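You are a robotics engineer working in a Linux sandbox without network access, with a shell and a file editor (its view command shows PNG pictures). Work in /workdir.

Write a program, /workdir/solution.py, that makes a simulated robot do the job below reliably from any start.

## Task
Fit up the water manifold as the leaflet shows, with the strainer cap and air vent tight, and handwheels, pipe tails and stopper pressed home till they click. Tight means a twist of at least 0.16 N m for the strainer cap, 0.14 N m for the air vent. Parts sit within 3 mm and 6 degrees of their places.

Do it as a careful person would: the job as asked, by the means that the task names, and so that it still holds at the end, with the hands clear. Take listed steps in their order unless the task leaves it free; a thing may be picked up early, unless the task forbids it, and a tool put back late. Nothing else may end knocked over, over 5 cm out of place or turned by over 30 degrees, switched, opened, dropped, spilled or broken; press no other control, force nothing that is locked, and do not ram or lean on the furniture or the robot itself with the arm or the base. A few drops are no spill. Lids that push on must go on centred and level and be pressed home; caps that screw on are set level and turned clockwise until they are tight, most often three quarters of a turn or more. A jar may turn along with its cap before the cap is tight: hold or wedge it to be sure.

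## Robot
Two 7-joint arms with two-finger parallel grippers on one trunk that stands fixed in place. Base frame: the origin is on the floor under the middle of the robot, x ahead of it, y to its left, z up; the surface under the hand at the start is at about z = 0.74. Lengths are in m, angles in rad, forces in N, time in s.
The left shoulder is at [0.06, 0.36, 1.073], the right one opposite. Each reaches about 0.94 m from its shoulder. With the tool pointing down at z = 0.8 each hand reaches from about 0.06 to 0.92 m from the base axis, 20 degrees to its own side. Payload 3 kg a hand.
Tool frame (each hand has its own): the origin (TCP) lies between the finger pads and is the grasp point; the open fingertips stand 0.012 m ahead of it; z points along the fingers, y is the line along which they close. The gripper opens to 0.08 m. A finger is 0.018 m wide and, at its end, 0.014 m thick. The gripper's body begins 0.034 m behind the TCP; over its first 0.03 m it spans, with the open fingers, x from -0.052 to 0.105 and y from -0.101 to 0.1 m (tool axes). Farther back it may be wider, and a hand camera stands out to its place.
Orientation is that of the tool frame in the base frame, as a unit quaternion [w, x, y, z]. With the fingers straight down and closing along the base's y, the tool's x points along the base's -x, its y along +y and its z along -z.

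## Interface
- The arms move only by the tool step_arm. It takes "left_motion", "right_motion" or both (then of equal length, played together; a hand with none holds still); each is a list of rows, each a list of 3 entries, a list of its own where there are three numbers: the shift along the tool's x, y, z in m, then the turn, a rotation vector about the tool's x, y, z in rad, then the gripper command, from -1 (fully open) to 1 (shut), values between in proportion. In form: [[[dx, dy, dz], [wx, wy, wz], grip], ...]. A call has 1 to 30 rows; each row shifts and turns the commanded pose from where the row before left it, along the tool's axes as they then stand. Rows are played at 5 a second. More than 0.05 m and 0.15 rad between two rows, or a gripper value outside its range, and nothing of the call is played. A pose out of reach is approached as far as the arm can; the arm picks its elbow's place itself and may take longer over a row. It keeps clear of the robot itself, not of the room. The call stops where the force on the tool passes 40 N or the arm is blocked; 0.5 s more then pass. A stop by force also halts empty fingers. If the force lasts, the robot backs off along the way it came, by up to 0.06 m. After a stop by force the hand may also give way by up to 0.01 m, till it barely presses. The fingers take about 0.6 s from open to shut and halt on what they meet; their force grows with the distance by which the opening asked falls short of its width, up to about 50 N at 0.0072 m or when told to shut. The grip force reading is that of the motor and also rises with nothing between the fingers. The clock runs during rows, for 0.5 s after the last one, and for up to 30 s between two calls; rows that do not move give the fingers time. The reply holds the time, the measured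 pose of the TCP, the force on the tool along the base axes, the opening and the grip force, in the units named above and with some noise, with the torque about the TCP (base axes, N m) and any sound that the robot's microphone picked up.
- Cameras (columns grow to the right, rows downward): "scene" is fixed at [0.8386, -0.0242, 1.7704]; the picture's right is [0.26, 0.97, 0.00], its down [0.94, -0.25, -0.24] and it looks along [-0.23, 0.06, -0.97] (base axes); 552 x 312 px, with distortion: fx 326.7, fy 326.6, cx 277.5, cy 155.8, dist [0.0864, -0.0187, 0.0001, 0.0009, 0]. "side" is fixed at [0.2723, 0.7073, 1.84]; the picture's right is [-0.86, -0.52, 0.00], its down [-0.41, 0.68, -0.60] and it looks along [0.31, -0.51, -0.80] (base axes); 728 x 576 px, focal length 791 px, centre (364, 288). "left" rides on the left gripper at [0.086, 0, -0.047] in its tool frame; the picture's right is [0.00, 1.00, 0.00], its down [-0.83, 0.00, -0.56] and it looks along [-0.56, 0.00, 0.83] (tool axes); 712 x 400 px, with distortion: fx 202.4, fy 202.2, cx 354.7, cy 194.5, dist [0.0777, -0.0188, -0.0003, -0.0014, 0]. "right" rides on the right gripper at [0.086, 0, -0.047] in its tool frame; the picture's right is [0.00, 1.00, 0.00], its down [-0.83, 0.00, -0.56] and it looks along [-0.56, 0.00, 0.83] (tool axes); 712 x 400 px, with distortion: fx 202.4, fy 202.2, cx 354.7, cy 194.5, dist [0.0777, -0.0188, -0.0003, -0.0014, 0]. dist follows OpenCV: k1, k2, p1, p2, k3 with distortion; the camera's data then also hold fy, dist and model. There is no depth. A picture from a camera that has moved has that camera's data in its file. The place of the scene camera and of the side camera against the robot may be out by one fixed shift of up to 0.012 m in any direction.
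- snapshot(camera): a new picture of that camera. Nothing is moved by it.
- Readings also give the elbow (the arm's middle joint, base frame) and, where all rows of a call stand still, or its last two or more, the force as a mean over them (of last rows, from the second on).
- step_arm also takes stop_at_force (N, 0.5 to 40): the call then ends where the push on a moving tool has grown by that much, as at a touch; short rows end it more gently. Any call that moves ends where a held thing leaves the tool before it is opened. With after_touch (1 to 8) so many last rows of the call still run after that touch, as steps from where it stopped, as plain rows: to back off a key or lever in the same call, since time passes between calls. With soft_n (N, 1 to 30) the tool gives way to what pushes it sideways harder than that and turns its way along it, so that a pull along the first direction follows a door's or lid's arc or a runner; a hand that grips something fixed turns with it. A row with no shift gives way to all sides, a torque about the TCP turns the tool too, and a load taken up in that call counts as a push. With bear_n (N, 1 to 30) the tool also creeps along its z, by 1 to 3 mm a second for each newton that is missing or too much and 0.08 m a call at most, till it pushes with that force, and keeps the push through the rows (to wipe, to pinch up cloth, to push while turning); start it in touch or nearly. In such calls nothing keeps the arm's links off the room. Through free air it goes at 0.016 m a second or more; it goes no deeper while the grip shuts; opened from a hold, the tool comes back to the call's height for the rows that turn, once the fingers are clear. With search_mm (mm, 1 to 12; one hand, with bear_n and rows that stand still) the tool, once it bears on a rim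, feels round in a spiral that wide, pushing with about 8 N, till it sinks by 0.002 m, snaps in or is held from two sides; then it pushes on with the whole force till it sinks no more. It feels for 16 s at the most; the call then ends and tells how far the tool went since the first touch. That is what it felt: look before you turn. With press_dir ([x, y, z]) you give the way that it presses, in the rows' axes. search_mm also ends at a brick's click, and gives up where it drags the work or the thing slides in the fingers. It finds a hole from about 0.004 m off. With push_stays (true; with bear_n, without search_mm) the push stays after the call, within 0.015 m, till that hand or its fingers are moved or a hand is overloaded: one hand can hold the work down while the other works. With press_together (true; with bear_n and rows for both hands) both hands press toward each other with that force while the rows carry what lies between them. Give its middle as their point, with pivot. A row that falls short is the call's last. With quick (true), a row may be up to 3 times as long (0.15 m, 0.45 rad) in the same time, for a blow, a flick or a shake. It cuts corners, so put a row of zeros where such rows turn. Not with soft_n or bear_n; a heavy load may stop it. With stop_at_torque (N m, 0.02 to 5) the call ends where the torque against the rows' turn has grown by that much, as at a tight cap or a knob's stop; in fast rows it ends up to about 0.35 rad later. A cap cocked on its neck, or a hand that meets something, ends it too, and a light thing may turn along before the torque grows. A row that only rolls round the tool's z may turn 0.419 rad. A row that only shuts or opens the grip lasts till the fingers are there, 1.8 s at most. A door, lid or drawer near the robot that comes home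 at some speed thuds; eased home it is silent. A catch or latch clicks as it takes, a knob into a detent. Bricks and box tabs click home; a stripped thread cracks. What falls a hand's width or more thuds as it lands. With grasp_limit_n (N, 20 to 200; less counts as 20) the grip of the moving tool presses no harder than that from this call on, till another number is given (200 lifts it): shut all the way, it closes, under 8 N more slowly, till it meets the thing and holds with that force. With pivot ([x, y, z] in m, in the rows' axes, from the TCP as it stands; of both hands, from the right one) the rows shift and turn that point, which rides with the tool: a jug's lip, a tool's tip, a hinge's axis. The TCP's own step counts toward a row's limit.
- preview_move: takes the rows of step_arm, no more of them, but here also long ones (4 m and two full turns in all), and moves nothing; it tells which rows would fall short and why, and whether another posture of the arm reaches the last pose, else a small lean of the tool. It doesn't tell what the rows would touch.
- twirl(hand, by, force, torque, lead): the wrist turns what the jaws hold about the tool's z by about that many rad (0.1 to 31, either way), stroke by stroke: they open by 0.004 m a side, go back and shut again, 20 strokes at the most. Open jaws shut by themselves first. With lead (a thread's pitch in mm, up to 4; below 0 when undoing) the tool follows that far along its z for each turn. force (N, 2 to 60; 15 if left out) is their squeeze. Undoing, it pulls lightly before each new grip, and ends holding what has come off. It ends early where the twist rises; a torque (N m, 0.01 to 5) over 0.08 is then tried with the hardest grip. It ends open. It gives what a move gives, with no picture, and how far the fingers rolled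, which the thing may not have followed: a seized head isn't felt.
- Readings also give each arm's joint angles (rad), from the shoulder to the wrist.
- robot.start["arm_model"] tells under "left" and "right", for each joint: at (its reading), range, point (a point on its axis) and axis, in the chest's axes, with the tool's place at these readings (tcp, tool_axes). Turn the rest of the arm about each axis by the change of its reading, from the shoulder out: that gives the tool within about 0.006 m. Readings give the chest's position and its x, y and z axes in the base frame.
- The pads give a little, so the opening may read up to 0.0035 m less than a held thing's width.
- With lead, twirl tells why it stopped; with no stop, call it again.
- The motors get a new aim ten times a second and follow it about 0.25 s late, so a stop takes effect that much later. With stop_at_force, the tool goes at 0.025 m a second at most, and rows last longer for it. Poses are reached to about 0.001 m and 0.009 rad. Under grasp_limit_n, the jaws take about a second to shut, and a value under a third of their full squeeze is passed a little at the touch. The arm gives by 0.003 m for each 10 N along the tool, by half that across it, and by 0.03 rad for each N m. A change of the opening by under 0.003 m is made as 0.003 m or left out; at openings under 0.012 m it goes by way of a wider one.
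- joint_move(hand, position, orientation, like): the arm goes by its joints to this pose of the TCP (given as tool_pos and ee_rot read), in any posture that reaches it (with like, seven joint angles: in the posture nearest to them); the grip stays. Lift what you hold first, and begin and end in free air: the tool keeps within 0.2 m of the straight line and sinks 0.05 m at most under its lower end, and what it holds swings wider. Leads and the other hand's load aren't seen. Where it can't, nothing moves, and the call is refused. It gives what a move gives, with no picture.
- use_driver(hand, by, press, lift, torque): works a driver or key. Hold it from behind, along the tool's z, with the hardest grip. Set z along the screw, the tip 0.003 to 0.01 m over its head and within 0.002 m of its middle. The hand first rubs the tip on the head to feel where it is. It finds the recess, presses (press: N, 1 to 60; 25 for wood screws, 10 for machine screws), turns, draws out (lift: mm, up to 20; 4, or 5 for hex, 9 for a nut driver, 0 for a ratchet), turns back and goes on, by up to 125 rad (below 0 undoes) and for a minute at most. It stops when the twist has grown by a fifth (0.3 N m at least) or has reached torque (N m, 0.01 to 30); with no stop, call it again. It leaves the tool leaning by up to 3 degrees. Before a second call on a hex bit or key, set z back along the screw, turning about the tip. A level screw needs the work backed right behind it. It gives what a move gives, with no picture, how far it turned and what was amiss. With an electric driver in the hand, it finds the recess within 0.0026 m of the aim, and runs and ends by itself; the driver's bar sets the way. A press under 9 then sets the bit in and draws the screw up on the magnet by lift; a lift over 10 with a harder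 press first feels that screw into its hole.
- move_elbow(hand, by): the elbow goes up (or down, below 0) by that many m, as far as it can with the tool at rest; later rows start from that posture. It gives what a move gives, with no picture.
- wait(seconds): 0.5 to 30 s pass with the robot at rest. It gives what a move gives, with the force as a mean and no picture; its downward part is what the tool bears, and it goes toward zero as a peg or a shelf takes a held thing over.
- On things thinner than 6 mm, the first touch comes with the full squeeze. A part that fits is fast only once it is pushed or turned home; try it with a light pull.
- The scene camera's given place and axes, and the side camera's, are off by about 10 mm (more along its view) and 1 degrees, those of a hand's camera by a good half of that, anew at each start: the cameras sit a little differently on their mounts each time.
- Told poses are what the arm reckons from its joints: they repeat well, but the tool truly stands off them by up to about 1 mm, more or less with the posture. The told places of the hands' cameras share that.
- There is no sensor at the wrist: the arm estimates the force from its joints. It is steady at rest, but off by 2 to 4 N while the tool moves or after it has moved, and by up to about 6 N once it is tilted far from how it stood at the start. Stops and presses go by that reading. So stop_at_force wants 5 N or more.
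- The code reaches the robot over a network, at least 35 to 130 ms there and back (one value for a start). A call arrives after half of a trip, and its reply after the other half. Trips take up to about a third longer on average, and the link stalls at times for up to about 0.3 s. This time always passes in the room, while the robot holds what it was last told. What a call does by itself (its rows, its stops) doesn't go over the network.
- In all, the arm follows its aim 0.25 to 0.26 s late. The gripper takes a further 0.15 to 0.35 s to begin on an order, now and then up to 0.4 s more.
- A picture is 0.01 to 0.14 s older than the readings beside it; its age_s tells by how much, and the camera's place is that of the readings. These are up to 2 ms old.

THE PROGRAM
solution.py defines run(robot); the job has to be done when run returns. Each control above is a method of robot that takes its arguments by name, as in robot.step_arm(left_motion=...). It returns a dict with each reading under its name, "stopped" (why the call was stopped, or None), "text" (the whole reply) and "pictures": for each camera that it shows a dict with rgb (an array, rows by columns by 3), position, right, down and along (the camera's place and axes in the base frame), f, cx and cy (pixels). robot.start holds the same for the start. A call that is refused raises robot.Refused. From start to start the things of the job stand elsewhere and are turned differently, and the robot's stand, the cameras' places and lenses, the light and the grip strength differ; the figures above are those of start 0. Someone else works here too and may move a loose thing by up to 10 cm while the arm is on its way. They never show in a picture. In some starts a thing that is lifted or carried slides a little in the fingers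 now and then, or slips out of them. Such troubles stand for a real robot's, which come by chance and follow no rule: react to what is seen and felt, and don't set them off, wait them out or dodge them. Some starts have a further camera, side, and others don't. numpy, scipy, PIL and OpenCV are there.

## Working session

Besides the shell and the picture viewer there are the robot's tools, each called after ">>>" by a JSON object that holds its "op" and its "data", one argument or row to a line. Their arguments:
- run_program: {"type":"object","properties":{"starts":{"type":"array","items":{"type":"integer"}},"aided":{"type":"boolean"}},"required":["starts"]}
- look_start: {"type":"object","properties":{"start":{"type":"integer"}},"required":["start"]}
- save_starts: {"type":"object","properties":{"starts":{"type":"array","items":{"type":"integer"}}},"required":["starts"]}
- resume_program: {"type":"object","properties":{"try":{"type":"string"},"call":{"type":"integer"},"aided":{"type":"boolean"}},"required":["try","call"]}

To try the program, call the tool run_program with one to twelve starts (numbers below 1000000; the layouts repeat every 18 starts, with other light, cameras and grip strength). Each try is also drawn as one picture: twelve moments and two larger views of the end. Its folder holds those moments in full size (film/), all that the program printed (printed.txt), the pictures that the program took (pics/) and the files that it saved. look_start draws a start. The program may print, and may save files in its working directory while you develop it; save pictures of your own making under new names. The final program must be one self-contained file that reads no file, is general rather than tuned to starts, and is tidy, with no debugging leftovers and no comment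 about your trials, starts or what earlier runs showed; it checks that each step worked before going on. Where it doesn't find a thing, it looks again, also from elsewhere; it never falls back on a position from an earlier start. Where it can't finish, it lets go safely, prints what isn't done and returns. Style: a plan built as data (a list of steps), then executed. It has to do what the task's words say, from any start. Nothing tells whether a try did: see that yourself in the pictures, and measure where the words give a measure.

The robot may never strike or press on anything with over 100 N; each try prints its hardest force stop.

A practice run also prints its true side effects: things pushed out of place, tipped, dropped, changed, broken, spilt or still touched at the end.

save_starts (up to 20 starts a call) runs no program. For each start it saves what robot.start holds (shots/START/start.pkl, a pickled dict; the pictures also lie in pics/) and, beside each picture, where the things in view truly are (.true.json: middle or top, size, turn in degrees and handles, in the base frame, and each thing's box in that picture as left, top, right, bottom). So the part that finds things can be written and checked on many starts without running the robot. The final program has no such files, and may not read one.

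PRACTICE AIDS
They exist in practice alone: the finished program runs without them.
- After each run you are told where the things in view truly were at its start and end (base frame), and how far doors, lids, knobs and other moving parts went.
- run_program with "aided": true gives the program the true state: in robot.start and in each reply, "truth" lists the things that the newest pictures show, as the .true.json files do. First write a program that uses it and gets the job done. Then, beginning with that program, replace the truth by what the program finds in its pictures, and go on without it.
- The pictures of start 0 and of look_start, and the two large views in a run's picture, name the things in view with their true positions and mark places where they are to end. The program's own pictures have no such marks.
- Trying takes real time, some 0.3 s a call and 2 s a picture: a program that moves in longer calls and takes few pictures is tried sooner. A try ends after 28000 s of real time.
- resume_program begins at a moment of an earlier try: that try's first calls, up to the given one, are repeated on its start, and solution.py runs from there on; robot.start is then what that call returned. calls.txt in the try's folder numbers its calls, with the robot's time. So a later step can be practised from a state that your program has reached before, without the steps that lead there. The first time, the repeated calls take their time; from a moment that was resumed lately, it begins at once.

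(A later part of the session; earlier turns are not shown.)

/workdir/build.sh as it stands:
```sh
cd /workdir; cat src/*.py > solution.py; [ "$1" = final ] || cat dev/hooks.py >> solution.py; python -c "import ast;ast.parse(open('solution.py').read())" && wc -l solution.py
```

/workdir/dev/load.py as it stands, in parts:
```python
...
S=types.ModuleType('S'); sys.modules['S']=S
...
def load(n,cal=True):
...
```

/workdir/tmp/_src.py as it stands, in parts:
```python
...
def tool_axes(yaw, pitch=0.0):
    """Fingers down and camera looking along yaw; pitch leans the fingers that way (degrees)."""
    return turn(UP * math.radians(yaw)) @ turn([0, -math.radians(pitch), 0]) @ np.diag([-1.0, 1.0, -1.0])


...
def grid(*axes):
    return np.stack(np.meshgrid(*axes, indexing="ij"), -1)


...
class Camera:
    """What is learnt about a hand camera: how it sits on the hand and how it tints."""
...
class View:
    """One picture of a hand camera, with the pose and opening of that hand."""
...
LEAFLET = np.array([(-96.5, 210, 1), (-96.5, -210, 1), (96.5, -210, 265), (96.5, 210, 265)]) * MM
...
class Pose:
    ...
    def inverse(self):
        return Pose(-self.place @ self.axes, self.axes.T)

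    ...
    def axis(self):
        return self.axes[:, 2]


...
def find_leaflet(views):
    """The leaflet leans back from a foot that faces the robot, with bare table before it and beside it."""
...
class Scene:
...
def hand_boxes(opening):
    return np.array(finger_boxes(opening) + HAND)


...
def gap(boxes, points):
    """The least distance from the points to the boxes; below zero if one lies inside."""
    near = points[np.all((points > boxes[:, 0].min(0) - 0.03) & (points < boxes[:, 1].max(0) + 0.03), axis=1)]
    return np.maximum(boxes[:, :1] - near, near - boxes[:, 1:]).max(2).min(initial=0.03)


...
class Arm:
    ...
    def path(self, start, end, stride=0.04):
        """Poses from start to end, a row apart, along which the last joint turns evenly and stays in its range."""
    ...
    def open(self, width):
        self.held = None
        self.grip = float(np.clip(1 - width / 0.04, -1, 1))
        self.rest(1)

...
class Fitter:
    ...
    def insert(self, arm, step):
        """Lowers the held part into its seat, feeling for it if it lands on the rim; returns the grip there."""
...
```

```bash
cd /workdir; cat src/e_scene.py
```

```text
# ---------------------------------------------------------------- what is known about the table

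FOUND = 0.58


def within(pose, half_x, half_y, points):
    local = pose.inverse() @ points
    return (abs(local[..., 0]) < half_x) & (abs(local[..., 1]) < half_y)


def heap(covered):
    """Points on a dome over the cloth that covers these cells of the floor plan."""
    outline = np.zeros(covered.shape, np.uint8)
    cells = cv2.findNonZero(cv2.morphologyEx(np.uint8(covered), cv2.MORPH_OPEN, np.ones((7, 7), np.uint8)))
    if cells is not None:
        middle = cells[np.linalg.norm(cells - np.median(cells, 0), axis=-1).argmin()]
        cv2.fillConvexPoly(outline, cv2.convexHull(cells[np.linalg.norm(cells - middle, axis=-1) < 0.25 / CELL]), 1)
    top = np.minimum(2 * CELL * cv2.distanceTransform(outline, cv2.DIST_L2, 5), 0.15)[::2, ::2]
    return np.vstack([FLOOR_PLAN[::2, ::2][(top > height) & (top < height + 0.03)] + (TABLE + height) * UP
                      for height in np.arange(0.004, 0.15, 0.012)])


class Scene:
    def __init__(self, parts):
        self.parts = parts
        self.manifold = self.leaflet = None
        self.boards = []
        self.table = np.zeros(FLOOR_PLAN.shape[:2], np.uint8)
        self.cups = self.cloth = np.zeros((0, 3))

    def read(self, views):
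        """Finds the table, the large things on it and all loose parts."""
        self.move_manifold(find_manifold(views))
        self.boards, self.leaflet = find_boards(views), find_leaflet(views)
        seen = evidence(views, FLOOR_PLAN + TABLE * UP)
        bare = cv2.morphologyEx(np.uint8(seen["wood"] + seen["board"] > 0.7), cv2.MORPH_OPEN, np.ones((5, 5), np.uint8))
        _, labels = cv2.connectedComponents(cv2.dilate(bare, np.ones((3, 3), np.uint8)))
        largest = bare & (labels == np.bincount(labels[bare > 0]).argmax())
        cv2.fillConvexPoly(self.table, cv2.convexHull(cv2.findNonZero(largest)), 1)
        self.cloth = heap(seen["red"] > 0.5)
        self.find(self.loose(), views)
        self.place_cups()

    def move_manifold(self, seen):
        """Takes the manifold's new place, level on the table, and moves what is fitted to it along."""
        new = Pose(seen.place * [1, 1, 0] + TABLE * UP, frame(UP, seen.axes[:, 0]))
        for part in self.parts:
            if part.fitted:
                part.pose = new @ self.manifold.inverse() @ part.pose
        self.manifold = new

    def place_cups(self):
        """The cups are on the board that the tails stand on; their feet tell which way round it lies."""
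        feet = [part.pose.place for part in self.loose() if part.shape is TAIL and part.pose and part.pose.axis[2] > 0.9]
        known = np.array(feet + list(self.cups))
        ways = [board @ Pose(np.zeros(3), turn(UP * k * math.pi / 2)) @ CUPS for board in self.boards for k in range(4)]
        if len(known) and ways:
            self.cups = max(ways, key=lambda cups: np.exp(-np.linalg.norm(known[:, None] - cups, axis=2).min(1) / 0.02).sum())

    def obstacles(self, without=None, dent=0.0):
        """Points on everything that stands up from the table; the cloth may be dented by so much."""
        sheet = grid(np.linspace(0, 1, 24), np.linspace(0, 1, 30)).reshape(-1, 2) @ (LEAFLET[[3, 1]] - LEAFLET[0]) + LEAFLET[0]
        clouds = [self.manifold @ MANIFOLD_SKIN, self.leaflet @ sheet, self.cloth - dent * UP] + [cup + CUP.skin for cup in self.cups]
        return np.vstack(clouds + [part.pose @ part.shape.skin for part in self.parts if part.pose and part is not without])

    def free_spots(self):
        """Spots of flat table or board, well inside the table, and how much room there is round each."""
        blocked = cv2.erode(self.table, np.ones((13, 13), np.uint8))
        columns, rows = np.clip(plan_cells(self.obstacles()), 0, np.array(blocked.shape[::-1]) - 1).T
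        blocked[rows, columns] = 0
        blocked[within(self.manifold, *PLATE[0, :2] - 0.02, FLOOR_PLAN)] = 0
        room = cv2.distanceTransform(blocked, cv2.DIST_L2, 5) * CELL
        raised = np.uint8(self.ground(FLOOR_PLAN) > TABLE)
        flat = cv2.distanceTransform(1 - cv2.morphologyEx(raised, cv2.MORPH_GRADIENT, np.ones((3, 3), np.uint8)), cv2.DIST_L2, 5) * CELL
        good, room = ((flat > 0.024) & (room > 0.03))[::3, ::3], np.minimum(room, 1.5 * flat)
        spots = FLOOR_PLAN[::3, ::3][good]
        return spots + self.ground(spots)[:, None] * UP, room[::3, ::3][good]

    def loose(self):
        return [part for part in self.parts if not part.fitted]

    def ground(self, points, margin=0.0):
        """The height of whatever flat thing lies under these points, or within the margin beside them."""
        raised = within(self.manifold, *PLATE[0, :2] + margin, points)
        for board in self.boards:
            raised |= within(board, BOARD_SIDE / 2 + margin, BOARD_SIDE / 2 + margin, points)
        return np.where(raised, BOARD_TOP, TABLE)

    def rest_poses(self, shape, spot):
        """The ways in which a shape can rest with its middle over this spot."""
        axes = [UP] if shape is TAIL else [UP, -UP]
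        for rise in shape.lying:
            axes += [level(angle) * math.cos(rise) + UP * math.sin(rise) for angle in np.arange(8 if shape is TAIL else 16) * math.pi / 8]
        return [along((spot - axis * shape.length / 2) * [1, 1, 0] + UP * (self.ground(spot) + shape.lowest(axis[2])), axis) for axis in axes]

    def settle(self, part, pose, views, reaches=(5, 3, 2)):
        """The pose near this one that fits the pictures best."""
        if abs(pose.axis[2]) < 0.97:
            pivot = UP * part.shape.length / 2
            return Pose(*refine(views, part.probes, pose.place, pose.axes, freedom((5, 5, 3), (6, 6, 15)), reaches, pivot))
        pivot = UP * part.shape.length * (pose.axis[2] < 0)
        for steps in (reaches[:-1], reaches[-2:]):
            pose = pose.shifted(UP * (self.ground(pose @ pivot) - (pose @ pivot)[2]))
            pose = Pose(*refine(views, part.probes, pose.place, pose.axes, freedom((5, 5, 0.2), (0, 0, 0)), steps, pivot))
        return pose

    @staticmethod
    def nudged(part, pose, views, swings=(0,)):
        """The best of the poses within a centimetre of this one and swung by these degrees, with its likeness."""
        shifts, middle, options = grid(np.arange(-9, 10, 3) * MM, np.arange(-9, 10, 3) * MM, [0.0]).reshape(-1, 3), part.middle(pose), []
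        for swing in np.radians(swings):
            swung = Pose(middle, turn(UP * swing)) @ pose.shifted(-middle)
            scores = likeness(part, swung, views, shifts)
            options.append((scores.max(), swung.shifted(shifts[scores.argmax()])))
        return max(options, key=lambda option: option[0])

    def candidates(self, part, views, layers, area):
        if part.shape is STRAINER:
            collar = cv2.dilate(cv2.GaussianBlur(layers[0]["white"], (0, 0), 1), np.ones((13, 13), np.uint8))
            mesh = spots_of(layers[0]["grey"])
            scores = [np.sqrt(spots_of(layers[2]["white"]) * spots_of(layers[1]["grey"])), mesh * collar, mesh]
        else:
            scores = [layers[0][part.colour], layers[2 if part.shape is TAIL else 1][part.colour]]
        seeds = []
        for score in scores:
            for strength, spot in peaks(cv2.GaussianBlur(score * area, (0, 0), 1.3), 4, 6):
                if strength > 0.2 and all(np.linalg.norm(spot - seed) > 9 * MM for seed in seeds):
                    seeds.append(spot)
        rough = []
        for spot in seeds:
            near = best_views(views, spot + (TABLE + 0.02) * UP, 5)
            rough += [(*self.nudged(part, pose, near[:4]), near) for pose in self.rest_poses(part.shape, spot)]
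        for _, pose, near in sorted(rough, key=lambda each: -each[0])[:8]:
            pose = self.settle(part, self.nudged(part, pose, near[:4], (0, -7, 7, -14, 14) if lying(pose) else (0,))[1], near)
            yield match(part, pose, near), part, pose

    def find(self, parts, views, area=True):
        """Looks for these parts anywhere on the table; the best matches take their places first."""
        layers = [evidence(views, FLOOR_PLAN + (TABLE + height) * UP) for height in (0.014, 0.026, 0.058)]
        taken = self.table * 0
        for cell in plan_cells(self.manifold @ MANIFOLD_SKIN):
            cv2.circle(taken, tuple(int(k) for k in cell), 1, 1, -1)
        area = area & (self.table > taken) & ~within(self.leaflet, -LEAFLET[0, 0], LEAFLET[0, 1], FLOOR_PLAN)
        options = [option for part in parts for option in self.candidates(part, views, layers, area)]
        before = {part: part.pose for part in parts}
        for part in parts:
            part.pose = None
        for score, part, pose in sorted(options, key=lambda each: -each[0]):
            if score > FOUND and part.pose is None and all(
                    other.pose is None or np.linalg.norm(other.middle() - part.middle(pose)) > 14 * MM for other in self.parts):
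                reversed_ends = part.unsure and before[part] and before[part].axis @ pose.axis < -0.5
                part.pose = part.upended(pose) if reversed_ends else pose


def make_parts():
    parts = [Part("strainer", STRAINER, "grey"), Part("strainer cap", CAP, "brass"), Part("air vent", VENT, "brass"),
             Part("stopper", STOPPER, "black")]
    parts += [Part(f"{colour} handwheel", WHEEL, colour) for colour in ("blue", "green", "yellow", "black")]
    return parts + [Part(f"{colour} pipe tail", TAIL, colour) for colour in ("blue", "green", "yellow")]
```

```bash
cd /workdir; cat > tmp/leaf.py <<'E'
import sys; sys.path.insert(0,'dev')
from load import *
import math
d='runs/033_start107'
def view(n):
    x=pickle.load(open(f'{d}/w{n:03d}.pkl','rb')); p=dict(x['pic']); p['rgb']=cv2.imdecode(p.pop('jpg'),1)
    c=S.Camera(); c.__dict__.update(last[x['hand']]); return S.View(p,c,x['opening'])
last={}
for n in range(60,104):
    x=pickle.load(open(f'{d}/w{n:03d}.pkl','rb')); last[x['hand']]=x['cam']
for name,ns in (('first',range(0,14)),('after 1st',range(74,88)),('after 2nd',range(89,103))):
    vs=[view(n) for n in ns]
    L=S.find_leaflet(vs)
    sc=S.Scene([]); sheet=S.grid(np.linspace(0,1,60),np.linspace(0,1,90)).reshape(-1,2)@(S.LEAFLET[[3,1]]-S.LEAFLET[0])+S.LEAFLET[0]
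    g=[]
    for z in (0.7659,0.7738,0.778):
      for pitch in (40,-40):
        t=S.Pose(np.array([0.942,0.292,z]),S.tool_axes(180,pitch))
        if t.axis[0]>0: g.append(round(S.gap(S.hand_boxes(0.048),t.inverse()@(L@sheet))*1e3,1))
    print(name,L.place*1e3,round(math.degrees(math.atan2(L.axes[1,0],L.axes[0,0])),1),g)
E
python tmp/leaf.py
```

```text
first [993.376  -3.013 740.   ] 0.7 [np.float64(3.9), np.float64(7.5), np.float64(10.2)]
after 1st [995.652   1.949 740.   ] 0.4 [np.float64(6.0), np.float64(10.0), np.float64(12.6)]
after 2nd [997.101   1.651 740.   ] 0.0 [np.float64(7.8), np.float64(12.2), np.float64(14.5)]
```

```bash
cd /workdir; bash build.sh final; grep -n -i -E "hook|pickle|open\(['\"f]|imwrite|imread|truth|debug|TODO|start [0-9]|trial|layout|run [0-9]|np\.(load|save)" solution.py; grep -n "print(" solution.py; sed -n 1,30p solution.py; python -m pyflakes solution.py 2>&1 | head; awk 'length>150' solution.py | wc -l; cp solution.py tmp/final_034.py; md5sum solution.py
```

```text
1944 solution.py
1909:                print(f"Setback: {trouble}; trying again.")
1942:        print(f"Stopping: {trouble}.")
1944:    print("Not fitted: " + ", ".join(missing) + "." if missing else "The manifold is fitted up.")
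import itertools
import math
import re
from dataclasses import dataclass, replace
from functools import cached_property

import cv2
import numpy as np
from scipy.optimize import least_squares
from scipy.spatial.transform import Rotation

MM = 0.001
UP = np.array([0.0, 0.0, 1.0])
TABLE = 0.74
HANDS = ("left", "right")
SIDE = {"left": 1, "right": -1}


class Trouble(Exception):
    """A step did not work out; the message says what was seen or felt."""


# ---------------------------------------------------------------- geometry

def unit(v):
    v = np.asarray(v, float)
    return v / np.maximum(np.linalg.norm(v, axis=-1, keepdims=True), 1e-12)


def turn(vector):
python3.13: No module named pyflakes
0
b0f67b34273e7da80a751e7fc09d98a6  solution.py
```

>>> {"op": "run_program", "data": {
  "starts": [115,116,117,118,119,120,121,122,123,124,125,126]
}}

```text
start 115: the program ran to its end; ended at 971 s after 344 calls; force stops 2, the hardest at 44 N; side effects: none; picture: runs/034_start115/film.png
truly, at the start (base frame, m): water manifold middle [0.691, -0.09, 0.776], turned -22.0 degrees; strainer middle [0.773, 0.275, 0.776], turned -157.0 degrees; strainer cap middle [0.785, 0.204, 0.763], turned 97.0 degrees; air vent middle [0.846, 0.25, 0.762], turned 130.0 degrees; handwheel middle [0.663, 0.089, 0.761], turned -9.0 degrees; pipe tail middle [0.738, -0.473, 0.798], turned -91.0 degrees; handwheel middle [0.69, 0.272, 0.761], turned -87.0 degrees; pipe tail middle [0.66, -0.342, 0.798], turned -91.0 degrees; handwheel middle [0.624, 0.236, 0.761], turned 55.0 degrees; pipe tail middle [0.74, -0.343, 0.798], turned -91.0 degrees; handwheel middle [0.695, 0.203, 0.761], turned -81.0 degrees; blanking stopper middle [0.715, -0.389, 0.758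], turned 72.0 degrees; valve parts board middle [0.739, 0.216, 0.744], turned -81.0 degrees; pipe board middle [0.739, -0.403, 0.752], turned -91.0 degrees
truly, at the end (base frame, m): water manifold middle [0.682, -0.094, 0.776], turned -25.0 degrees; strainer middle [0.588, -0.012, 0.792], turned -162.0 degrees; strainer cap middle [0.587, -0.012, 0.812], turned -14.0 degrees; air vent middle [0.81, -0.114, 0.822], turned 124.0 degrees; handwheel middle [0.635, -0.034, 0.816], turned -22.0 degrees; pipe tail middle [0.605, -0.097, 0.834], turned -89.0 degrees; handwheel middle [0.678, -0.054, 0.816], turned -88.0 degrees; pipe tail middle [0.649, -0.117, 0.834], turned -93.0 degrees; handwheel middle [0.722, -0.074, 0.816], turned 124.0 degrees; pipe tail middle [0.693, -0.137, 0.834], turned -90.0 degrees; handwheel middle [0.765, -0.094, 0.816], turned -32.0 degrees; blanking stopper middle [0.736, -0.157, 0.805], turned -49.0 degrees; orange work t-shirt middle [0.712, -0.669, 0.784], its own corners (two of the hem, then the upper outer ends) [[0.72, -0.762, 0.743], [0.694, -0.658, 0.742], [0.841, -0.749, 0.752], [0.653, -0.737, 0.741]], the middle of its top edge [0.744, -0.558, 0.745], 12% lying open; pipe board middle [0.739, -0.403, 0.752], turned -91.0 degrees
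The manifold is fitted up.

start 116: the program ran to its end; ended at 880 s after 334 calls; force stops 2, the hardest at 43 N; side effects: none; picture: runs/034_start116/film.png
truly, at the start (base frame, m): water manifold middle [0.639, -0.151, 0.776], turned -83.0 degrees; strainer middle [0.707, 0.205, 0.776], turned 14.0 degrees; strainer cap middle [0.586, 0.208, 0.763], turned 87.0 degrees; air vent middle [0.606, 0.29, 0.756], turned 127.0 degrees; handwheel middle [0.755, 0.21, 0.761], turned 76.0 degrees; pipe tail middle [0.619, -0.584, 0.798], turned -99.0 degrees; handwheel middle [0.664, 0.192, 0.761], turned -4.0 degrees; pipe tail middle [0.56, -0.444, 0.798], turned -99.0 degrees; handwheel middle [0.74, 0.104, 0.761], turned 67.0 degrees; pipe tail middle [0.639, -0.456, 0.798], turned -99.0 degrees; handwheel middle [0.613, 0.112, 0.761], turned -113.0 degrees; blanking stopper middle [0.669, -0.486, 0.758], turned 179.0 degrees; valve parts board middle [0.655, 0.15, 0.744], turned -90.0 degrees
truly, at the end (base frame, m): water manifold middle [0.637, -0.152, 0.776], turned -83.0 degrees; strainer middle [0.656, -0.028, 0.792], turned 12.0 degrees; strainer cap middle [0.657, -0.028, 0.812], turned 87.0 degrees; air vent middle [0.688, -0.271, 0.822], turned 85.0 degrees; handwheel middle [0.663, -0.08, 0.816], turned 25.0 degrees; pipe tail middle [0.594, -0.089, 0.834], turned -99.0 degrees; handwheel middle [0.669, -0.128, 0.816], turned 14.0 degrees; pipe tail middle [0.6, -0.137, 0.834], turned -100.0 degrees; handwheel middle [0.676, -0.175, 0.816], turned 95.0 degrees; pipe tail middle [0.606, -0.184, 0.834], turned -110.0 degrees; handwheel middle [0.682, -0.223, 0.816], turned -145.0 degrees; blanking stopper middle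 [0.612, -0.232, 0.805], turned -111.0 degrees; pipe board middle [0.63, -0.515, 0.752], turned -99.0 degrees; orange work t-shirt middle [0.612, -0.768, 0.784], its own corners (two of the hem, then the upper outer ends) [[0.62, -0.862, 0.743], [0.594, -0.758, 0.742], [0.741, -0.849, 0.752], [0.553, -0.837, 0.741]], the middle of its top edge [0.644, -0.658, 0.745], 12% lying open
The manifold is fitted up.

start 117: the program ran to its end; ended at 1158 s after 448 calls; force stops 3, the hardest at 43 N; side effects: none; picture: runs/034_start117/film.png
truly, at the start (base frame, m): water manifold middle [0.593, -0.026, 0.776], turned -16.0 degrees; strainer middle [0.689, 0.349, 0.776], turned -96.0 degrees; strainer cap middle [0.642, 0.266, 0.763], turned 69.0 degrees; air vent middle [0.524, 0.367, 0.762], turned 180.0 degrees; handwheel middle [0.766, 0.178, 0.753], turned 41.0 degrees; pipe tail middle [0.615, -0.394, 0.798], turned -86.0 degrees; handwheel middle [0.641, 0.356, 0.761], turned 132.0 degrees; pipe tail middle [0.527, -0.269, 0.798], turned -86.0 degrees; handwheel middle [0.592, 0.488, 0.753], turned 51.0 degrees; pipe tail middle [0.607, -0.264, 0.798], turned -86.0 degrees; handwheel middle [0.586, 0.305, 0.761], turned 64.0 degrees; blanking stopper middle [0.613, -0.306, 0.759], turned -45.0 degrees; valve parts board middle [0.617, 0.291, 0.744], turned -96.0 degrees; leaflet middle [0.907, 0.023, 0.873], turned -91.0 degrees; pipe board middle [0.611, -0.324, 0.752], turned -86.0 degrees
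truly, at the end (base frame, m): water manifold middle [0.593, -0.025, 0.776], turned -16.0 degrees; strainer middle [0.488, 0.041, 0.792], turned -98.0 degrees; strainer cap middle [0.488, 0.042, 0.812], turned 69.0 degrees; air vent middle [0.723, -0.027, 0.822], turned 91.0 degrees; handwheel middle [0.538, 0.027, 0.816], turned 39.0 degrees; pipe tail middle [0.518, -0.04, 0.834], turned -99.0 degrees; handwheel middle [0.584, 0.014, 0.816], turned 126.0 degrees; pipe tail middle [0.564, -0.053, 0.834], turned 122.0 degrees; handwheel middle [0.63, 0.0, 0.816], turned 19.0 degrees; pipe tail middle [0.61, -0.067, 0.834], turned -87.0 degrees; handwheel middle [0.676, -0.013, 0.816], turned 40.0 degrees; blanking stopper middle [0.656, -0.08, 0.805], turned -91.0 degrees; orange work t-shirt middle [0.612, -0.618, 0.784], its own corners (two of the hem, then the upper outer ends) [[0.62, -0.712, 0.743], [0.594, -0.608, 0.742], [0.741, -0.699, 0.752], [0.553, -0.687, 0.741]], the middle of its top edge [0.644, -0.508, 0.745], 12% lying open; pipe board middle [0.611, -0.324, 0.752], turned -86.0 degrees; valve parts board middle [0.617, 0.291, 0.744], turned -96.0 degrees
Setback: the green pipe tail did not click; trying again.
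The manifold is fitted up.

start 118: the program ran to its end; ended at 1215 s after 460 calls; force stops 3, the hardest at 42 N; side effects: none; picture: runs/034_start118/film.png
truly, at the start (base frame, m): water manifold middle [0.683, -0.064, 0.776], turned -89.0 degrees; strainer middle [0.769, 0.301, 0.776], turned 36.0 degrees; strainer cap middle [0.77, 0.211, 0.763], turned -114.0 degrees; air vent middle [0.749, 0.137, 0.762], turned 31.0 degrees; handwheel middle [0.604, 0.161, 0.761], turned -147.0 degrees; pipe tail middle [0.702, -0.442, 0.798], turned -87.0 degrees; handwheel middle [0.696, 0.258, 0.761], turned 1.0 degrees; pipe tail middle [0.614, -0.317, 0.798], turned -87.0 degrees; handwheel middle [0.719, 0.427, 0.753], turned 36.0 degrees; pipe tail middle [0.694, -0.312, 0.798], turned -87.0 degrees; handwheel middle [0.639, 0.27, 0.761], turned -14.0 degrees; blanking stopper middle [0.745, -0.435, 0.759], turned 71.0 degrees; pipe board middle [0.698, -0.372, 0.752], turned -87.0 degrees; valve parts board middle [0.705, 0.25, 0.744], turned -90.0 degrees
truly, at the end (base frame, m): water manifold middle [0.682, -0.063, 0.776], turned -89.0 degrees; strainer middle [0.716, 0.057, 0.792], turned 34.0 degrees; strainer cap middle [0.716, 0.057, 0.812], turned -114.0 degrees; air vent middle [0.719, -0.188, 0.822], turned 113.0 degrees; handwheel middle [0.717, 0.005, 0.816], turned -66.0 degrees; pipe tail middle [0.647, 0.004, 0.834], turned -88.0 degrees; handwheel middle [0.717, -0.043, 0.816], turned 179.0 degrees; pipe tail middle [0.647, -0.044, 0.834], turned -127.0 degrees; handwheel middle [0.718, -0.091, 0.816], turned 68.0 degrees; pipe tail middle [0.648, -0.092, 0.834], turned -52.0 degrees; handwheel middle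 [0.718, -0.139, 0.816], turned 34.0 degrees; blanking stopper middle [0.648, -0.14, 0.805], turned -109.0 degrees; orange work t-shirt middle [0.662, -0.669, 0.784], its own corners (two of the hem, then the upper outer ends) [[0.67, -0.762, 0.743], [0.644, -0.658, 0.742], [0.791, -0.749, 0.752], [0.603, -0.737, 0.741]], the middle of its top edge [0.694, -0.558, 0.745], 12% lying open; pipe board middle [0.699, -0.372, 0.752], turned -86.0 degrees
Setback: the green handwheel is no longer between the fingers; trying again.
Setback: the green handwheel is no longer between the fingers; trying again.
The manifold is fitted up.

start 119: the program ran to its end; ended at 1112 s after 418 calls; force stops 5, the hardest at 44 N; side effects: none; picture: runs/034_start119/film.png
truly, at the start (base frame, m): water manifold middle [0.711, -0.053, 0.776], turned -91.0 degrees; strainer middle [0.77, 0.315, 0.776], turned -90.0 degrees; strainer cap middle [0.77, 0.245, 0.763], turned -90.0 degrees; air vent middle [0.869, 0.144, 0.754], turned 121.0 degrees; handwheel middle [0.61, 0.193, 0.761], turned -99.0 degrees; pipe tail middle [0.68, -0.484, 0.798], turned -96.0 degrees; handwheel middle [0.695, 0.31, 0.761], turned -90.0 degrees; pipe tail middle [0.614, -0.346, 0.798], turned -96.0 degrees; handwheel middle [0.668, 0.396, 0.753], turned -58.0 degrees; pipe tail middle [0.694, -0.355, 0.798], turned -96.0 degrees; handwheel middle [0.711, 0.233, 0.761], turned -167.0 degrees; blanking stopper middle [0.655, -0.413, 0.759], turned -85.0 degrees; valve parts board middle [0.705, 0.25, 0.744], turned -90.0 degrees; pipe board middle [0.687, -0.414, 0.752], turned -96.0 degrees
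truly, at the end (base frame, m): water manifold middle [0.707, -0.055, 0.776], turned -92.0 degrees; strainer middle [0.746, 0.064, 0.792], turned -93.0 degrees; strainer cap middle [0.746, 0.064, 0.812], turned -93.0 degrees; air vent middle [0.739, -0.181, 0.822], turned -18.0 degrees; handwheel middle [0.744, 0.012, 0.816], turned -84.0 degrees; pipe tail middle [0.674, 0.014, 0.834], turned -98.0 degrees; handwheel middle [0.743, -0.036, 0.816], turned -62.0 degrees; pipe tail middle [0.673, -0.034, 0.834], turned -88.0 degrees; handwheel middle [0.742, -0.084, 0.816], turned -30.0 degrees; pipe tail middle [0.672, -0.082, 0.834], turned -53.0 degrees; handwheel middle [0.74, -0.132, 0.816], turned -128.0 degrees; blanking stopper middle [0.67, -0.13, 0.805], turned -46.0 degrees; orange work t-shirt middle [0.662, -0.669, 0.784], its own corners (two of the hem, then the upper outer ends) [[0.67, -0.762, 0.743], [0.644, -0.658, 0.742], [0.791, -0.749, 0.752], [0.603, -0.737, 0.741]], the middle of its top edge [0.694, -0.558, 0.745], 12% lying open; pipe board middle [0.709, -0.43, 0.752], turned -97.0 degrees
Setback: the yellow pipe tail did not click; trying again.
The manifold is fitted up.

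start 120: the program ran to its end; ended at 1047 s after 386 calls; force stops 2, the hardest at 42 N; side effects: none; picture: runs/034_start120/film.png
truly, at the start (base frame, m): water manifold middle [0.684, -0.095, 0.776], turned 179.0 degrees; strainer middle [0.757, 0.248, 0.776], turned -88.0 degrees; strainer cap middle [0.723, 0.16, 0.763], turned -82.0 degrees; air vent middle [0.723, 0.1, 0.762], turned 85.0 degrees; handwheel middle [0.832, 0.009, 0.753], turned 67.0 degrees; pipe tail middle [0.705, -0.49, 0.798], turned -90.0 degrees; handwheel middle [0.682, 0.241, 0.761], turned -88.0 degrees; pipe tail middle [0.625, -0.36, 0.798], turned -90.0 degrees; handwheel middle [0.608, 0.265, 0.761], turned 142.0 degrees; pipe tail middle [0.705, -0.36, 0.798], turned -90.0 degrees; handwheel middle [0.655, 0.144, 0.761], turned -34.0 degrees; blanking stopper middle [0.649, -0.479, 0.758], turned 0.0 degrees; valve parts board middle [0.694, 0.181, 0.744], turned -88.0 degrees; pipe board middle [0.705, -0.42, 0.752], turned -90.0 degrees
truly, at the end (base frame, m): water manifold middle [0.677, -0.095, 0.776], turned 177.0 degrees; strainer middle [0.794, -0.137, 0.792], turned -91.0 degrees; strainer cap middle [0.795, -0.136, 0.812], turned 173.0 degrees; air vent middle [0.55, -0.124, 0.822], turned 71.0 degrees; handwheel middle [0.743, -0.134, 0.816], turned -105.0 degrees; pipe tail middle [0.746, -0.064, 0.834], turned -90.0 degrees; handwheel middle [0.695, -0.131, 0.816], turned -20.0 degrees; pipe tail middle [0.698, -0.061, 0.834], turned -91.0 degrees; handwheel middle [0.647, -0.129, 0.816], turned -111.0 degrees; pipe tail middle [0.65, -0.059, 0.834], turned -92.0 degrees; handwheel middle [0.599, -0.127, 0.816], turned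 -37.0 degrees; blanking stopper middle [0.602, -0.057, 0.805], turned -78.0 degrees; orange work t-shirt middle [0.662, -0.718, 0.784], its own corners (two of the hem, then the upper outer ends) [[0.67, -0.812, 0.743], [0.644, -0.708, 0.742], [0.791, -0.799, 0.752], [0.603, -0.787, 0.741]], the middle of its top edge [0.694, -0.608, 0.745], 12% lying open; pipe board middle [0.705, -0.42, 0.752], turned -90.0 degrees
The manifold is fitted up.

start 121: the program ran to its end; ended at 855 s after 329 calls; force stops 2, the hardest at 43 N; side effects: none; picture: runs/034_start121/film.png
truly, at the start (base frame, m): water manifold middle [0.609, -0.061, 0.776], turned 4.0 degrees; strainer middle [0.707, 0.309, 0.776], turned -86.0 degrees; strainer cap middle [0.712, 0.24, 0.763], turned -86.0 degrees; air vent middle [0.806, 0.304, 0.754], turned 91.0 degrees; handwheel middle [0.574, 0.239, 0.761], turned -24.0 degrees; pipe tail middle [0.616, -0.445, 0.798], turned -100.0 degrees; handwheel middle [0.654, 0.24, 0.761], turned 132.0 degrees; pipe tail middle [0.56, -0.304, 0.798], turned -100.0 degrees; handwheel middle [0.648, 0.074, 0.753], turned -40.0 degrees; pipe tail middle [0.638, -0.317, 0.798], turned -100.0 degrees; handwheel middle [0.628, 0.304, 0.761], turned 32.0 degrees; blanking stopper middle [0.613, -0.348, 0.759], turned -38.0 degrees; valve parts board middle [0.646, 0.24, 0.744], turned -86.0 degrees; pipe board middle [0.628, -0.376, 0.752], turned -100.0 degrees
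truly, at the end (base frame, m): water manifold middle [0.609, -0.06, 0.776], turned 4.0 degrees; strainer middle [0.487, -0.034, 0.792], turned -88.0 degrees; strainer cap middle [0.487, -0.034, 0.812], turned -85.0 degrees; air vent middle [0.731, -0.017, 0.822], turned 97.0 degrees; handwheel middle [0.539, -0.03, 0.816], turned -24.0 degrees; pipe tail middle [0.544, -0.1, 0.834], turned -102.0 degrees; handwheel middle [0.587, -0.027, 0.816], turned 130.0 degrees; pipe tail middle [0.592, -0.097, 0.834], turned -103.0 degrees; handwheel middle [0.634, -0.024, 0.816], turned -12.0 degrees; pipe tail middle [0.639, -0.093, 0.834], turned -103.0 degrees; handwheel middle [0.682, -0.02, 0.816], turned 11.0 degrees; blanking stopper middle [0.687, -0.09, 0.805], turned -140.0 degrees; orange work t-shirt middle [0.612, -0.668, 0.784], its own corners (two of the hem, then the upper outer ends) [[0.62, -0.762, 0.743], [0.594, -0.658, 0.742], [0.741, -0.749, 0.752], [0.553, -0.737, 0.741]], the middle of its top edge [0.644, -0.558, 0.745], 12% lying open; pipe board middle [0.628, -0.376, 0.752], turned -100.0 degrees; valve parts board middle [0.646, 0.24, 0.744], turned -86.0 degrees
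The manifold is fitted up.

start 122: the program ran to its end; ended at 1057 s after 398 calls; force stops 2, the hardest at 42 N; side effects: none; picture: runs/034_start122/film.png
truly, at the start (base frame, m): water manifold middle [0.628, -0.146, 0.776], turned -7.0 degrees; strainer middle [0.66, 0.216, 0.776], turned 170.0 degrees; strainer cap middle [0.709, 0.161, 0.763], turned -93.0 degrees; air vent middle [0.72, 0.352, 0.754], turned -44.0 degrees; handwheel middle [0.814, 0.035, 0.753], turned -26.0 degrees; pipe tail middle [0.664, -0.515, 0.798], turned -94.0 degrees; handwheel middle [0.66, 0.269, 0.761], turned 11.0 degrees; pipe tail middle [0.594, -0.379, 0.798], turned -94.0 degrees; handwheel middle [0.888, 0.123, 0.753], turned 171.0 degrees; pipe tail middle [0.674, -0.385, 0.798], turned -94.0 degrees; handwheel middle [0.765, 0.198, 0.761], turned 18.0 degrees; blanking stopper middle [0.714, -0.389, 0.759], turned -62.0 degrees; valve parts board middle [0.705, 0.2, 0.744], turned -90.0 degrees; pipe board middle [0.67, -0.445, 0.752], turned -94.0 degrees
truly, at the end (base frame, m): water manifold middle [0.628, -0.146, 0.776], turned -7.0 degrees; strainer middle [0.514, -0.095, 0.792], turned 168.0 degrees; strainer cap middle [0.513, -0.096, 0.812], turned 148.0 degrees; air vent middle [0.756, -0.127, 0.822], turned 67.0 degrees; handwheel middle [0.565, -0.102, 0.816], turned 172.0 degrees; pipe tail middle [0.556, -0.172, 0.834], turned -98.0 degrees; handwheel middle [0.613, -0.108, 0.816], turned 9.0 degrees; pipe tail middle [0.604, -0.178, 0.834], turned -97.0 degrees; handwheel middle [0.66, -0.115, 0.816], turned 111.0 degrees; pipe tail middle [0.651, -0.184, 0.834], turned -95.0 degrees; handwheel middle [0.708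, -0.121, 0.816], turned 136.0 degrees; blanking stopper middle [0.699, -0.19, 0.805], turned -80.0 degrees; pipe board middle [0.67, -0.445, 0.752], turned -94.0 degrees; orange work t-shirt middle [0.662, -0.718, 0.784], its own corners (two of the hem, then the upper outer ends) [[0.67, -0.812, 0.743], [0.644, -0.708, 0.742], [0.791, -0.799, 0.752], [0.603, -0.787, 0.741]], the middle of its top edge [0.694, -0.608, 0.745], 12% lying open
Setback: the fingers met something on the way down to the yellow handwheel; trying again.
The manifold is fitted up.

start 123: the program ran to its end; ended at 998 s after 370 calls; force stops 1, the hardest at 42 N; side effects: none; picture: runs/034_start123/film.png
truly, at the start (base frame, m): water manifold middle [0.621, -0.037, 0.776], turned 161.0 degrees; strainer middle [0.642, 0.311, 0.776], turned 164.0 degrees; strainer cap middle [0.77, 0.245, 0.763], turned -90.0 degrees; air vent middle [0.729, 0.357, 0.762], turned -1.0 degrees; handwheel middle [0.782, 0.184, 0.761], turned -152.0 degrees; pipe tail middle [0.688, -0.458, 0.798], turned -82.0 degrees; handwheel middle [0.635, 0.255, 0.761], turned -177.0 degrees; pipe tail middle [0.591, -0.341, 0.798], turned -82.0 degrees; handwheel middle [0.693, 0.134, 0.761], turned 180.0 degrees; pipe tail middle [0.67, -0.329, 0.798], turned -82.0 degrees; handwheel middle [0.693, 0.259, 0.761], turned 75.0 degrees; blanking stopper middle [0.616, -0.426, 0.758], turned 3.0 degrees; valve parts board middle [0.705, 0.25, 0.744], turned -90.0 degrees; pipe board middle [0.679, -0.389, 0.752], turned -82.0 degrees
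truly, at the end (base frame, m): water manifold middle [0.621, -0.037, 0.776], turned 161.0 degrees; strainer middle [0.723, -0.11, 0.792], turned -128.0 degrees; strainer cap middle [0.723, -0.11, 0.812], turned -100.0 degrees; air vent middle [0.492, -0.029, 0.822], turned 103.0 degrees; handwheel middle [0.674, -0.093, 0.816], turned -153.0 degrees; pipe tail middle [0.697, -0.027, 0.834], turned -82.0 degrees; handwheel middle [0.629, -0.077, 0.816], turned 174.0 degrees; pipe tail middle [0.652, -0.011, 0.834], turned -82.0 degrees; handwheel middle [0.583, -0.061, 0.816], turned 178.0 degrees; pipe tail middle [0.606, 0.005, 0.834], turned -80.0 degrees; handwheel middle [0.538, -0.045, 0.816], turned 73.0 degrees; blanking stopper middle [0.561, 0.021, 0.805], turned -71.0 degrees; orange work t-shirt middle [0.662, -0.669, 0.784], its own corners (two of the hem, then the upper outer ends) [[0.67, -0.762, 0.743], [0.644, -0.658, 0.742], [0.791, -0.749, 0.752], [0.603, -0.737, 0.741]], the middle of its top edge [0.694, -0.558, 0.745], 12% lying open; pipe board middle [0.679, -0.389, 0.752], turned -82.0 degrees
Setback: the fingers shut at 0 mm on the green handwheel; trying again.
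The manifold is fitted up.

start 124: the program ran to its end; ended at 1081 s after 371 calls; force stops 1, the hardest at 44 N; side effects: none; picture: runs/034_start124/film.png
truly, at the start (base frame, m): water manifold middle [0.744, 0.002, 0.776], turned 92.0 degrees; strainer middle [0.745, 0.361, 0.776], turned 141.0 degrees; strainer cap middle [0.663, 0.236, 0.763], turned -63.0 degrees; air vent middle [0.714, 0.534, 0.754], turned 86.0 degrees; handwheel middle [0.592, 0.128, 0.753], turned 125.0 degrees; pipe tail middle [0.705, -0.39, 0.798], turned -90.0 degrees; handwheel middle [0.77, 0.281, 0.761], turned 21.0 degrees; pipe tail middle [0.625, -0.26, 0.798], turned -90.0 degrees; handwheel middle [0.882, 0.291, 0.753], turned 10.0 degrees; pipe tail middle [0.705, -0.26, 0.798], turned -90.0 degrees; handwheel middle [0.65, 0.306, 0.761], turned -73.0 degrees; blanking stopper middle [0.656, -0.329, 0.759], turned 52.0 degrees; pipe board middle [0.705, -0.32, 0.752], turned -90.0 degrees; valve parts board middle [0.705, 0.3, 0.744], turned -90.0 degrees; leaflet middle [0.965, -0.012, 0.873], turned -91.0 degrees
truly, at the end (base frame, m): water manifold middle [0.744, 0.002, 0.776], turned 93.0 degrees; strainer middle [0.715, -0.12, 0.792], turned 159.0 degrees; strainer cap middle [0.714, -0.119, 0.812], turned -67.0 degrees; air vent middle [0.704, 0.125, 0.822], turned 64.0 degrees; handwheel middle [0.712, -0.067, 0.816], turned -177.0 degrees; pipe tail middle [0.782, -0.064, 0.834], turned -93.0 degrees; handwheel middle [0.71, -0.019, 0.816], turned -31.0 degrees; pipe tail middle [0.78, -0.016, 0.834], turned -166.0 degrees; handwheel middle [0.708, 0.029, 0.816], turned -178.0 degrees; pipe tail middle [0.778, 0.032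, 0.834], turned -100.0 degrees; handwheel middle [0.706, 0.077, 0.816], turned -125.0 degrees; blanking stopper middle [0.776, 0.08, 0.805], turned -92.0 degrees; orange work t-shirt middle [0.662, -0.619, 0.784], its own corners (two of the hem, then the upper outer ends) [[0.67, -0.712, 0.743], [0.644, -0.608, 0.742], [0.791, -0.699, 0.752], [0.603, -0.687, 0.741]], the middle of its top edge [0.694, -0.508, 0.745], 12% lying open; pipe board middle [0.705, -0.32, 0.752], turned -90.0 degrees; valve parts board middle [0.705, 0.3, 0.744], turned -90.0 degrees
The manifold is fitted up.

start 125: the program ran to its end; ended at 1299 s after 442 calls; force stops 1, the hardest at 41 N; side effects: none; picture: runs/034_start125/film.png
truly, at the start (base frame, m): water manifold middle [0.693, 0.017, 0.776], turned 172.0 degrees; strainer middle [0.82, 0.415, 0.776], turned -90.0 degrees; strainer cap middle [0.82, 0.345, 0.763], turned -90.0 degrees; air vent middle [0.559, 0.277, 0.754], turned -129.0 degrees; handwheel middle [0.943, 0.292, 0.753], turned 149.0 degrees; pipe tail middle [0.714, -0.384, 0.798], turned -90.0 degrees; handwheel middle [0.824, 0.285, 0.761], turned -58.0 degrees; pipe tail middle [0.634, -0.254, 0.798], turned -90.0 degrees; handwheel middle [0.879, 0.506, 0.753], turned -165.0 degrees; pipe tail middle [0.714, -0.254, 0.798], turned -90.0 degrees; handwheel middle [0.692, 0.316, 0.761], turned 102.0 degrees; blanking stopper middle [0.773, -0.294, 0.759], turned 57.0 degrees; pipe board middle [0.714, -0.314, 0.752], turned -90.0 degrees; leaflet middle [0.988, -0.001, 0.873], turned -89.0 degrees; orange work t-shirt middle [0.712, -0.569, 0.784], its own corners (two of the hem, then the upper outer ends) [[0.72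, -0.662, 0.743], [0.694, -0.558, 0.742], [0.841, -0.649, 0.752], [0.653, -0.637, 0.741]], the middle of its top edge [0.744, -0.458, 0.745], 12% lying open; valve parts board middle [0.755, 0.35, 0.744], turned -90.0 degrees
truly, at the end (base frame, m): water manifold middle [0.672, 0.011, 0.776], turned 175.0 degrees; strainer middle [0.788, -0.033, 0.792], turned -159.0 degrees; strainer cap middle [0.788, -0.034, 0.812], turned -123.0 degrees; air vent middle [0.544, -0.013, 0.822], turned -92.0 degrees; handwheel middle [0.943, 0.292, 0.753], turned 149.0 degrees; pipe tail middle [0.714, -0.384, 0.798], turned -90.0 degrees; handwheel middle [0.689, -0.025, 0.816], turned -60.0 degrees; pipe tail middle [0.634, -0.254, 0.798], turned -90.0 degrees; handwheel middle [0.641, -0.021, 0.816], turned -6.0 degrees; pipe tail middle [0.714, -0.254, 0.798], turned -90.0 degrees; handwheel middle [0.593, -0.017, 0.816], turned 100.0 degrees; blanking stopper middle [0.773, -0.294, 0.759], turned 57.0 degrees; orange work t-shirt middle [0.712, -0.569, 0.784], its own corners (two of the hem, then the upper outer ends) [[0.72, -0.662, 0.743], [0.694, -0.558, 0.742], [0.841, -0.649, 0.752], [0.653, -0.637, 0.741]], the middle of its top edge [0.744, -0.458, 0.745], 12% lying open; pipe board middle [0.714, -0.314, 0.752], turned -90.0 degrees
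Setback: the fingers cannot get at the blue handwheel; trying again.
Setback: the fingers cannot get at the blue handwheel; trying again.
Setback: the fingers cannot get at the blue handwheel; trying again.
Setback: the fingers cannot get at the blue handwheel; trying again.
Setback: the fingers cannot get at the blue handwheel; trying again.
Setback: the fingers cannot get at the blue handwheel; trying again.
Stopping: the fingers cannot get at the blue handwheel.
Not fitted: stopper, blue handwheel, blue pipe tail, green pipe tail, yellow pipe tail.

start 126: the program ran to its end; ended at 902 s after 329 calls; force stops 6, the hardest at 45 N; side effects: none; picture: runs/034_start126/film.png
truly, at the start (base frame, m): water manifold middle [0.77, -0.012, 0.776], turned 98.0 degrees; strainer middle [0.808, 0.264, 0.776], turned -117.0 degrees; strainer cap middle [0.731, 0.248, 0.763], turned -21.0 degrees; air vent middle [0.64, 0.331, 0.762], turned -91.0 degrees; handwheel middle [0.858, 0.231, 0.761], turned -133.0 degrees; pipe tail middle [0.755, -0.39, 0.798], turned -90.0 degrees; handwheel middle [0.723, 0.344, 0.761], turned 88.0 degrees; pipe tail middle [0.675, -0.26, 0.798], turned -90.0 degrees; handwheel middle [0.653, 0.381, 0.761], turned -148.0 degrees; pipe tail middle [0.755, -0.26, 0.798], turned -90.0 degrees; handwheel middle [0.823, 0.32, 0.761], turned -47.0 degrees; blanking stopper middle [0.693, -0.358, 0.758], turned 12.0 degrees; pipe board middle [0.755, -0.32, 0.752], turned -90.0 degrees; valve parts board middle [0.755, 0.315, 0.744], turned -96.0 degrees
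truly, at the end (base frame, m): water manifold middle [0.77, -0.012, 0.776], turned 98.0 degrees; strainer middle [0.751, -0.136, 0.792], turned -99.0 degrees; strainer cap middle [0.751, -0.136, 0.812], turned -23.0 degrees; air vent middle [0.719, 0.107, 0.822], turned 115.0 degrees; handwheel middle [0.744, -0.084, 0.816], turned -154.0 degrees; pipe tail middle [0.814, -0.075, 0.834], turned -96.0 degrees; handwheel middle [0.738, -0.037, 0.816], turned 96.0 degrees; pipe tail middle [0.807, -0.027, 0.834], turned -110.0 degrees; handwheel middle [0.732, 0.011, 0.816], turned -150.0 degrees; pipe tail middle [0.801, 0.02, 0.834], turned -112.0 degrees; handwheel middle [0.725, 0.058, 0.816], turned -49.0 degrees; blanking stopper middle [0.795, 0.068, 0.805], turned 1.0 degrees; orange work t-shirt middle [0.712, -0.619, 0.784], its own corners (two of the hem, then the upper outer ends) [[0.72, -0.712, 0.743], [0.694, -0.608, 0.742], [0.841, -0.699, 0.752], [0.653, -0.687, 0.741]], the middle of its top edge [0.744, -0.508, 0.745], 12% lying open
The manifold is fitted up.
```

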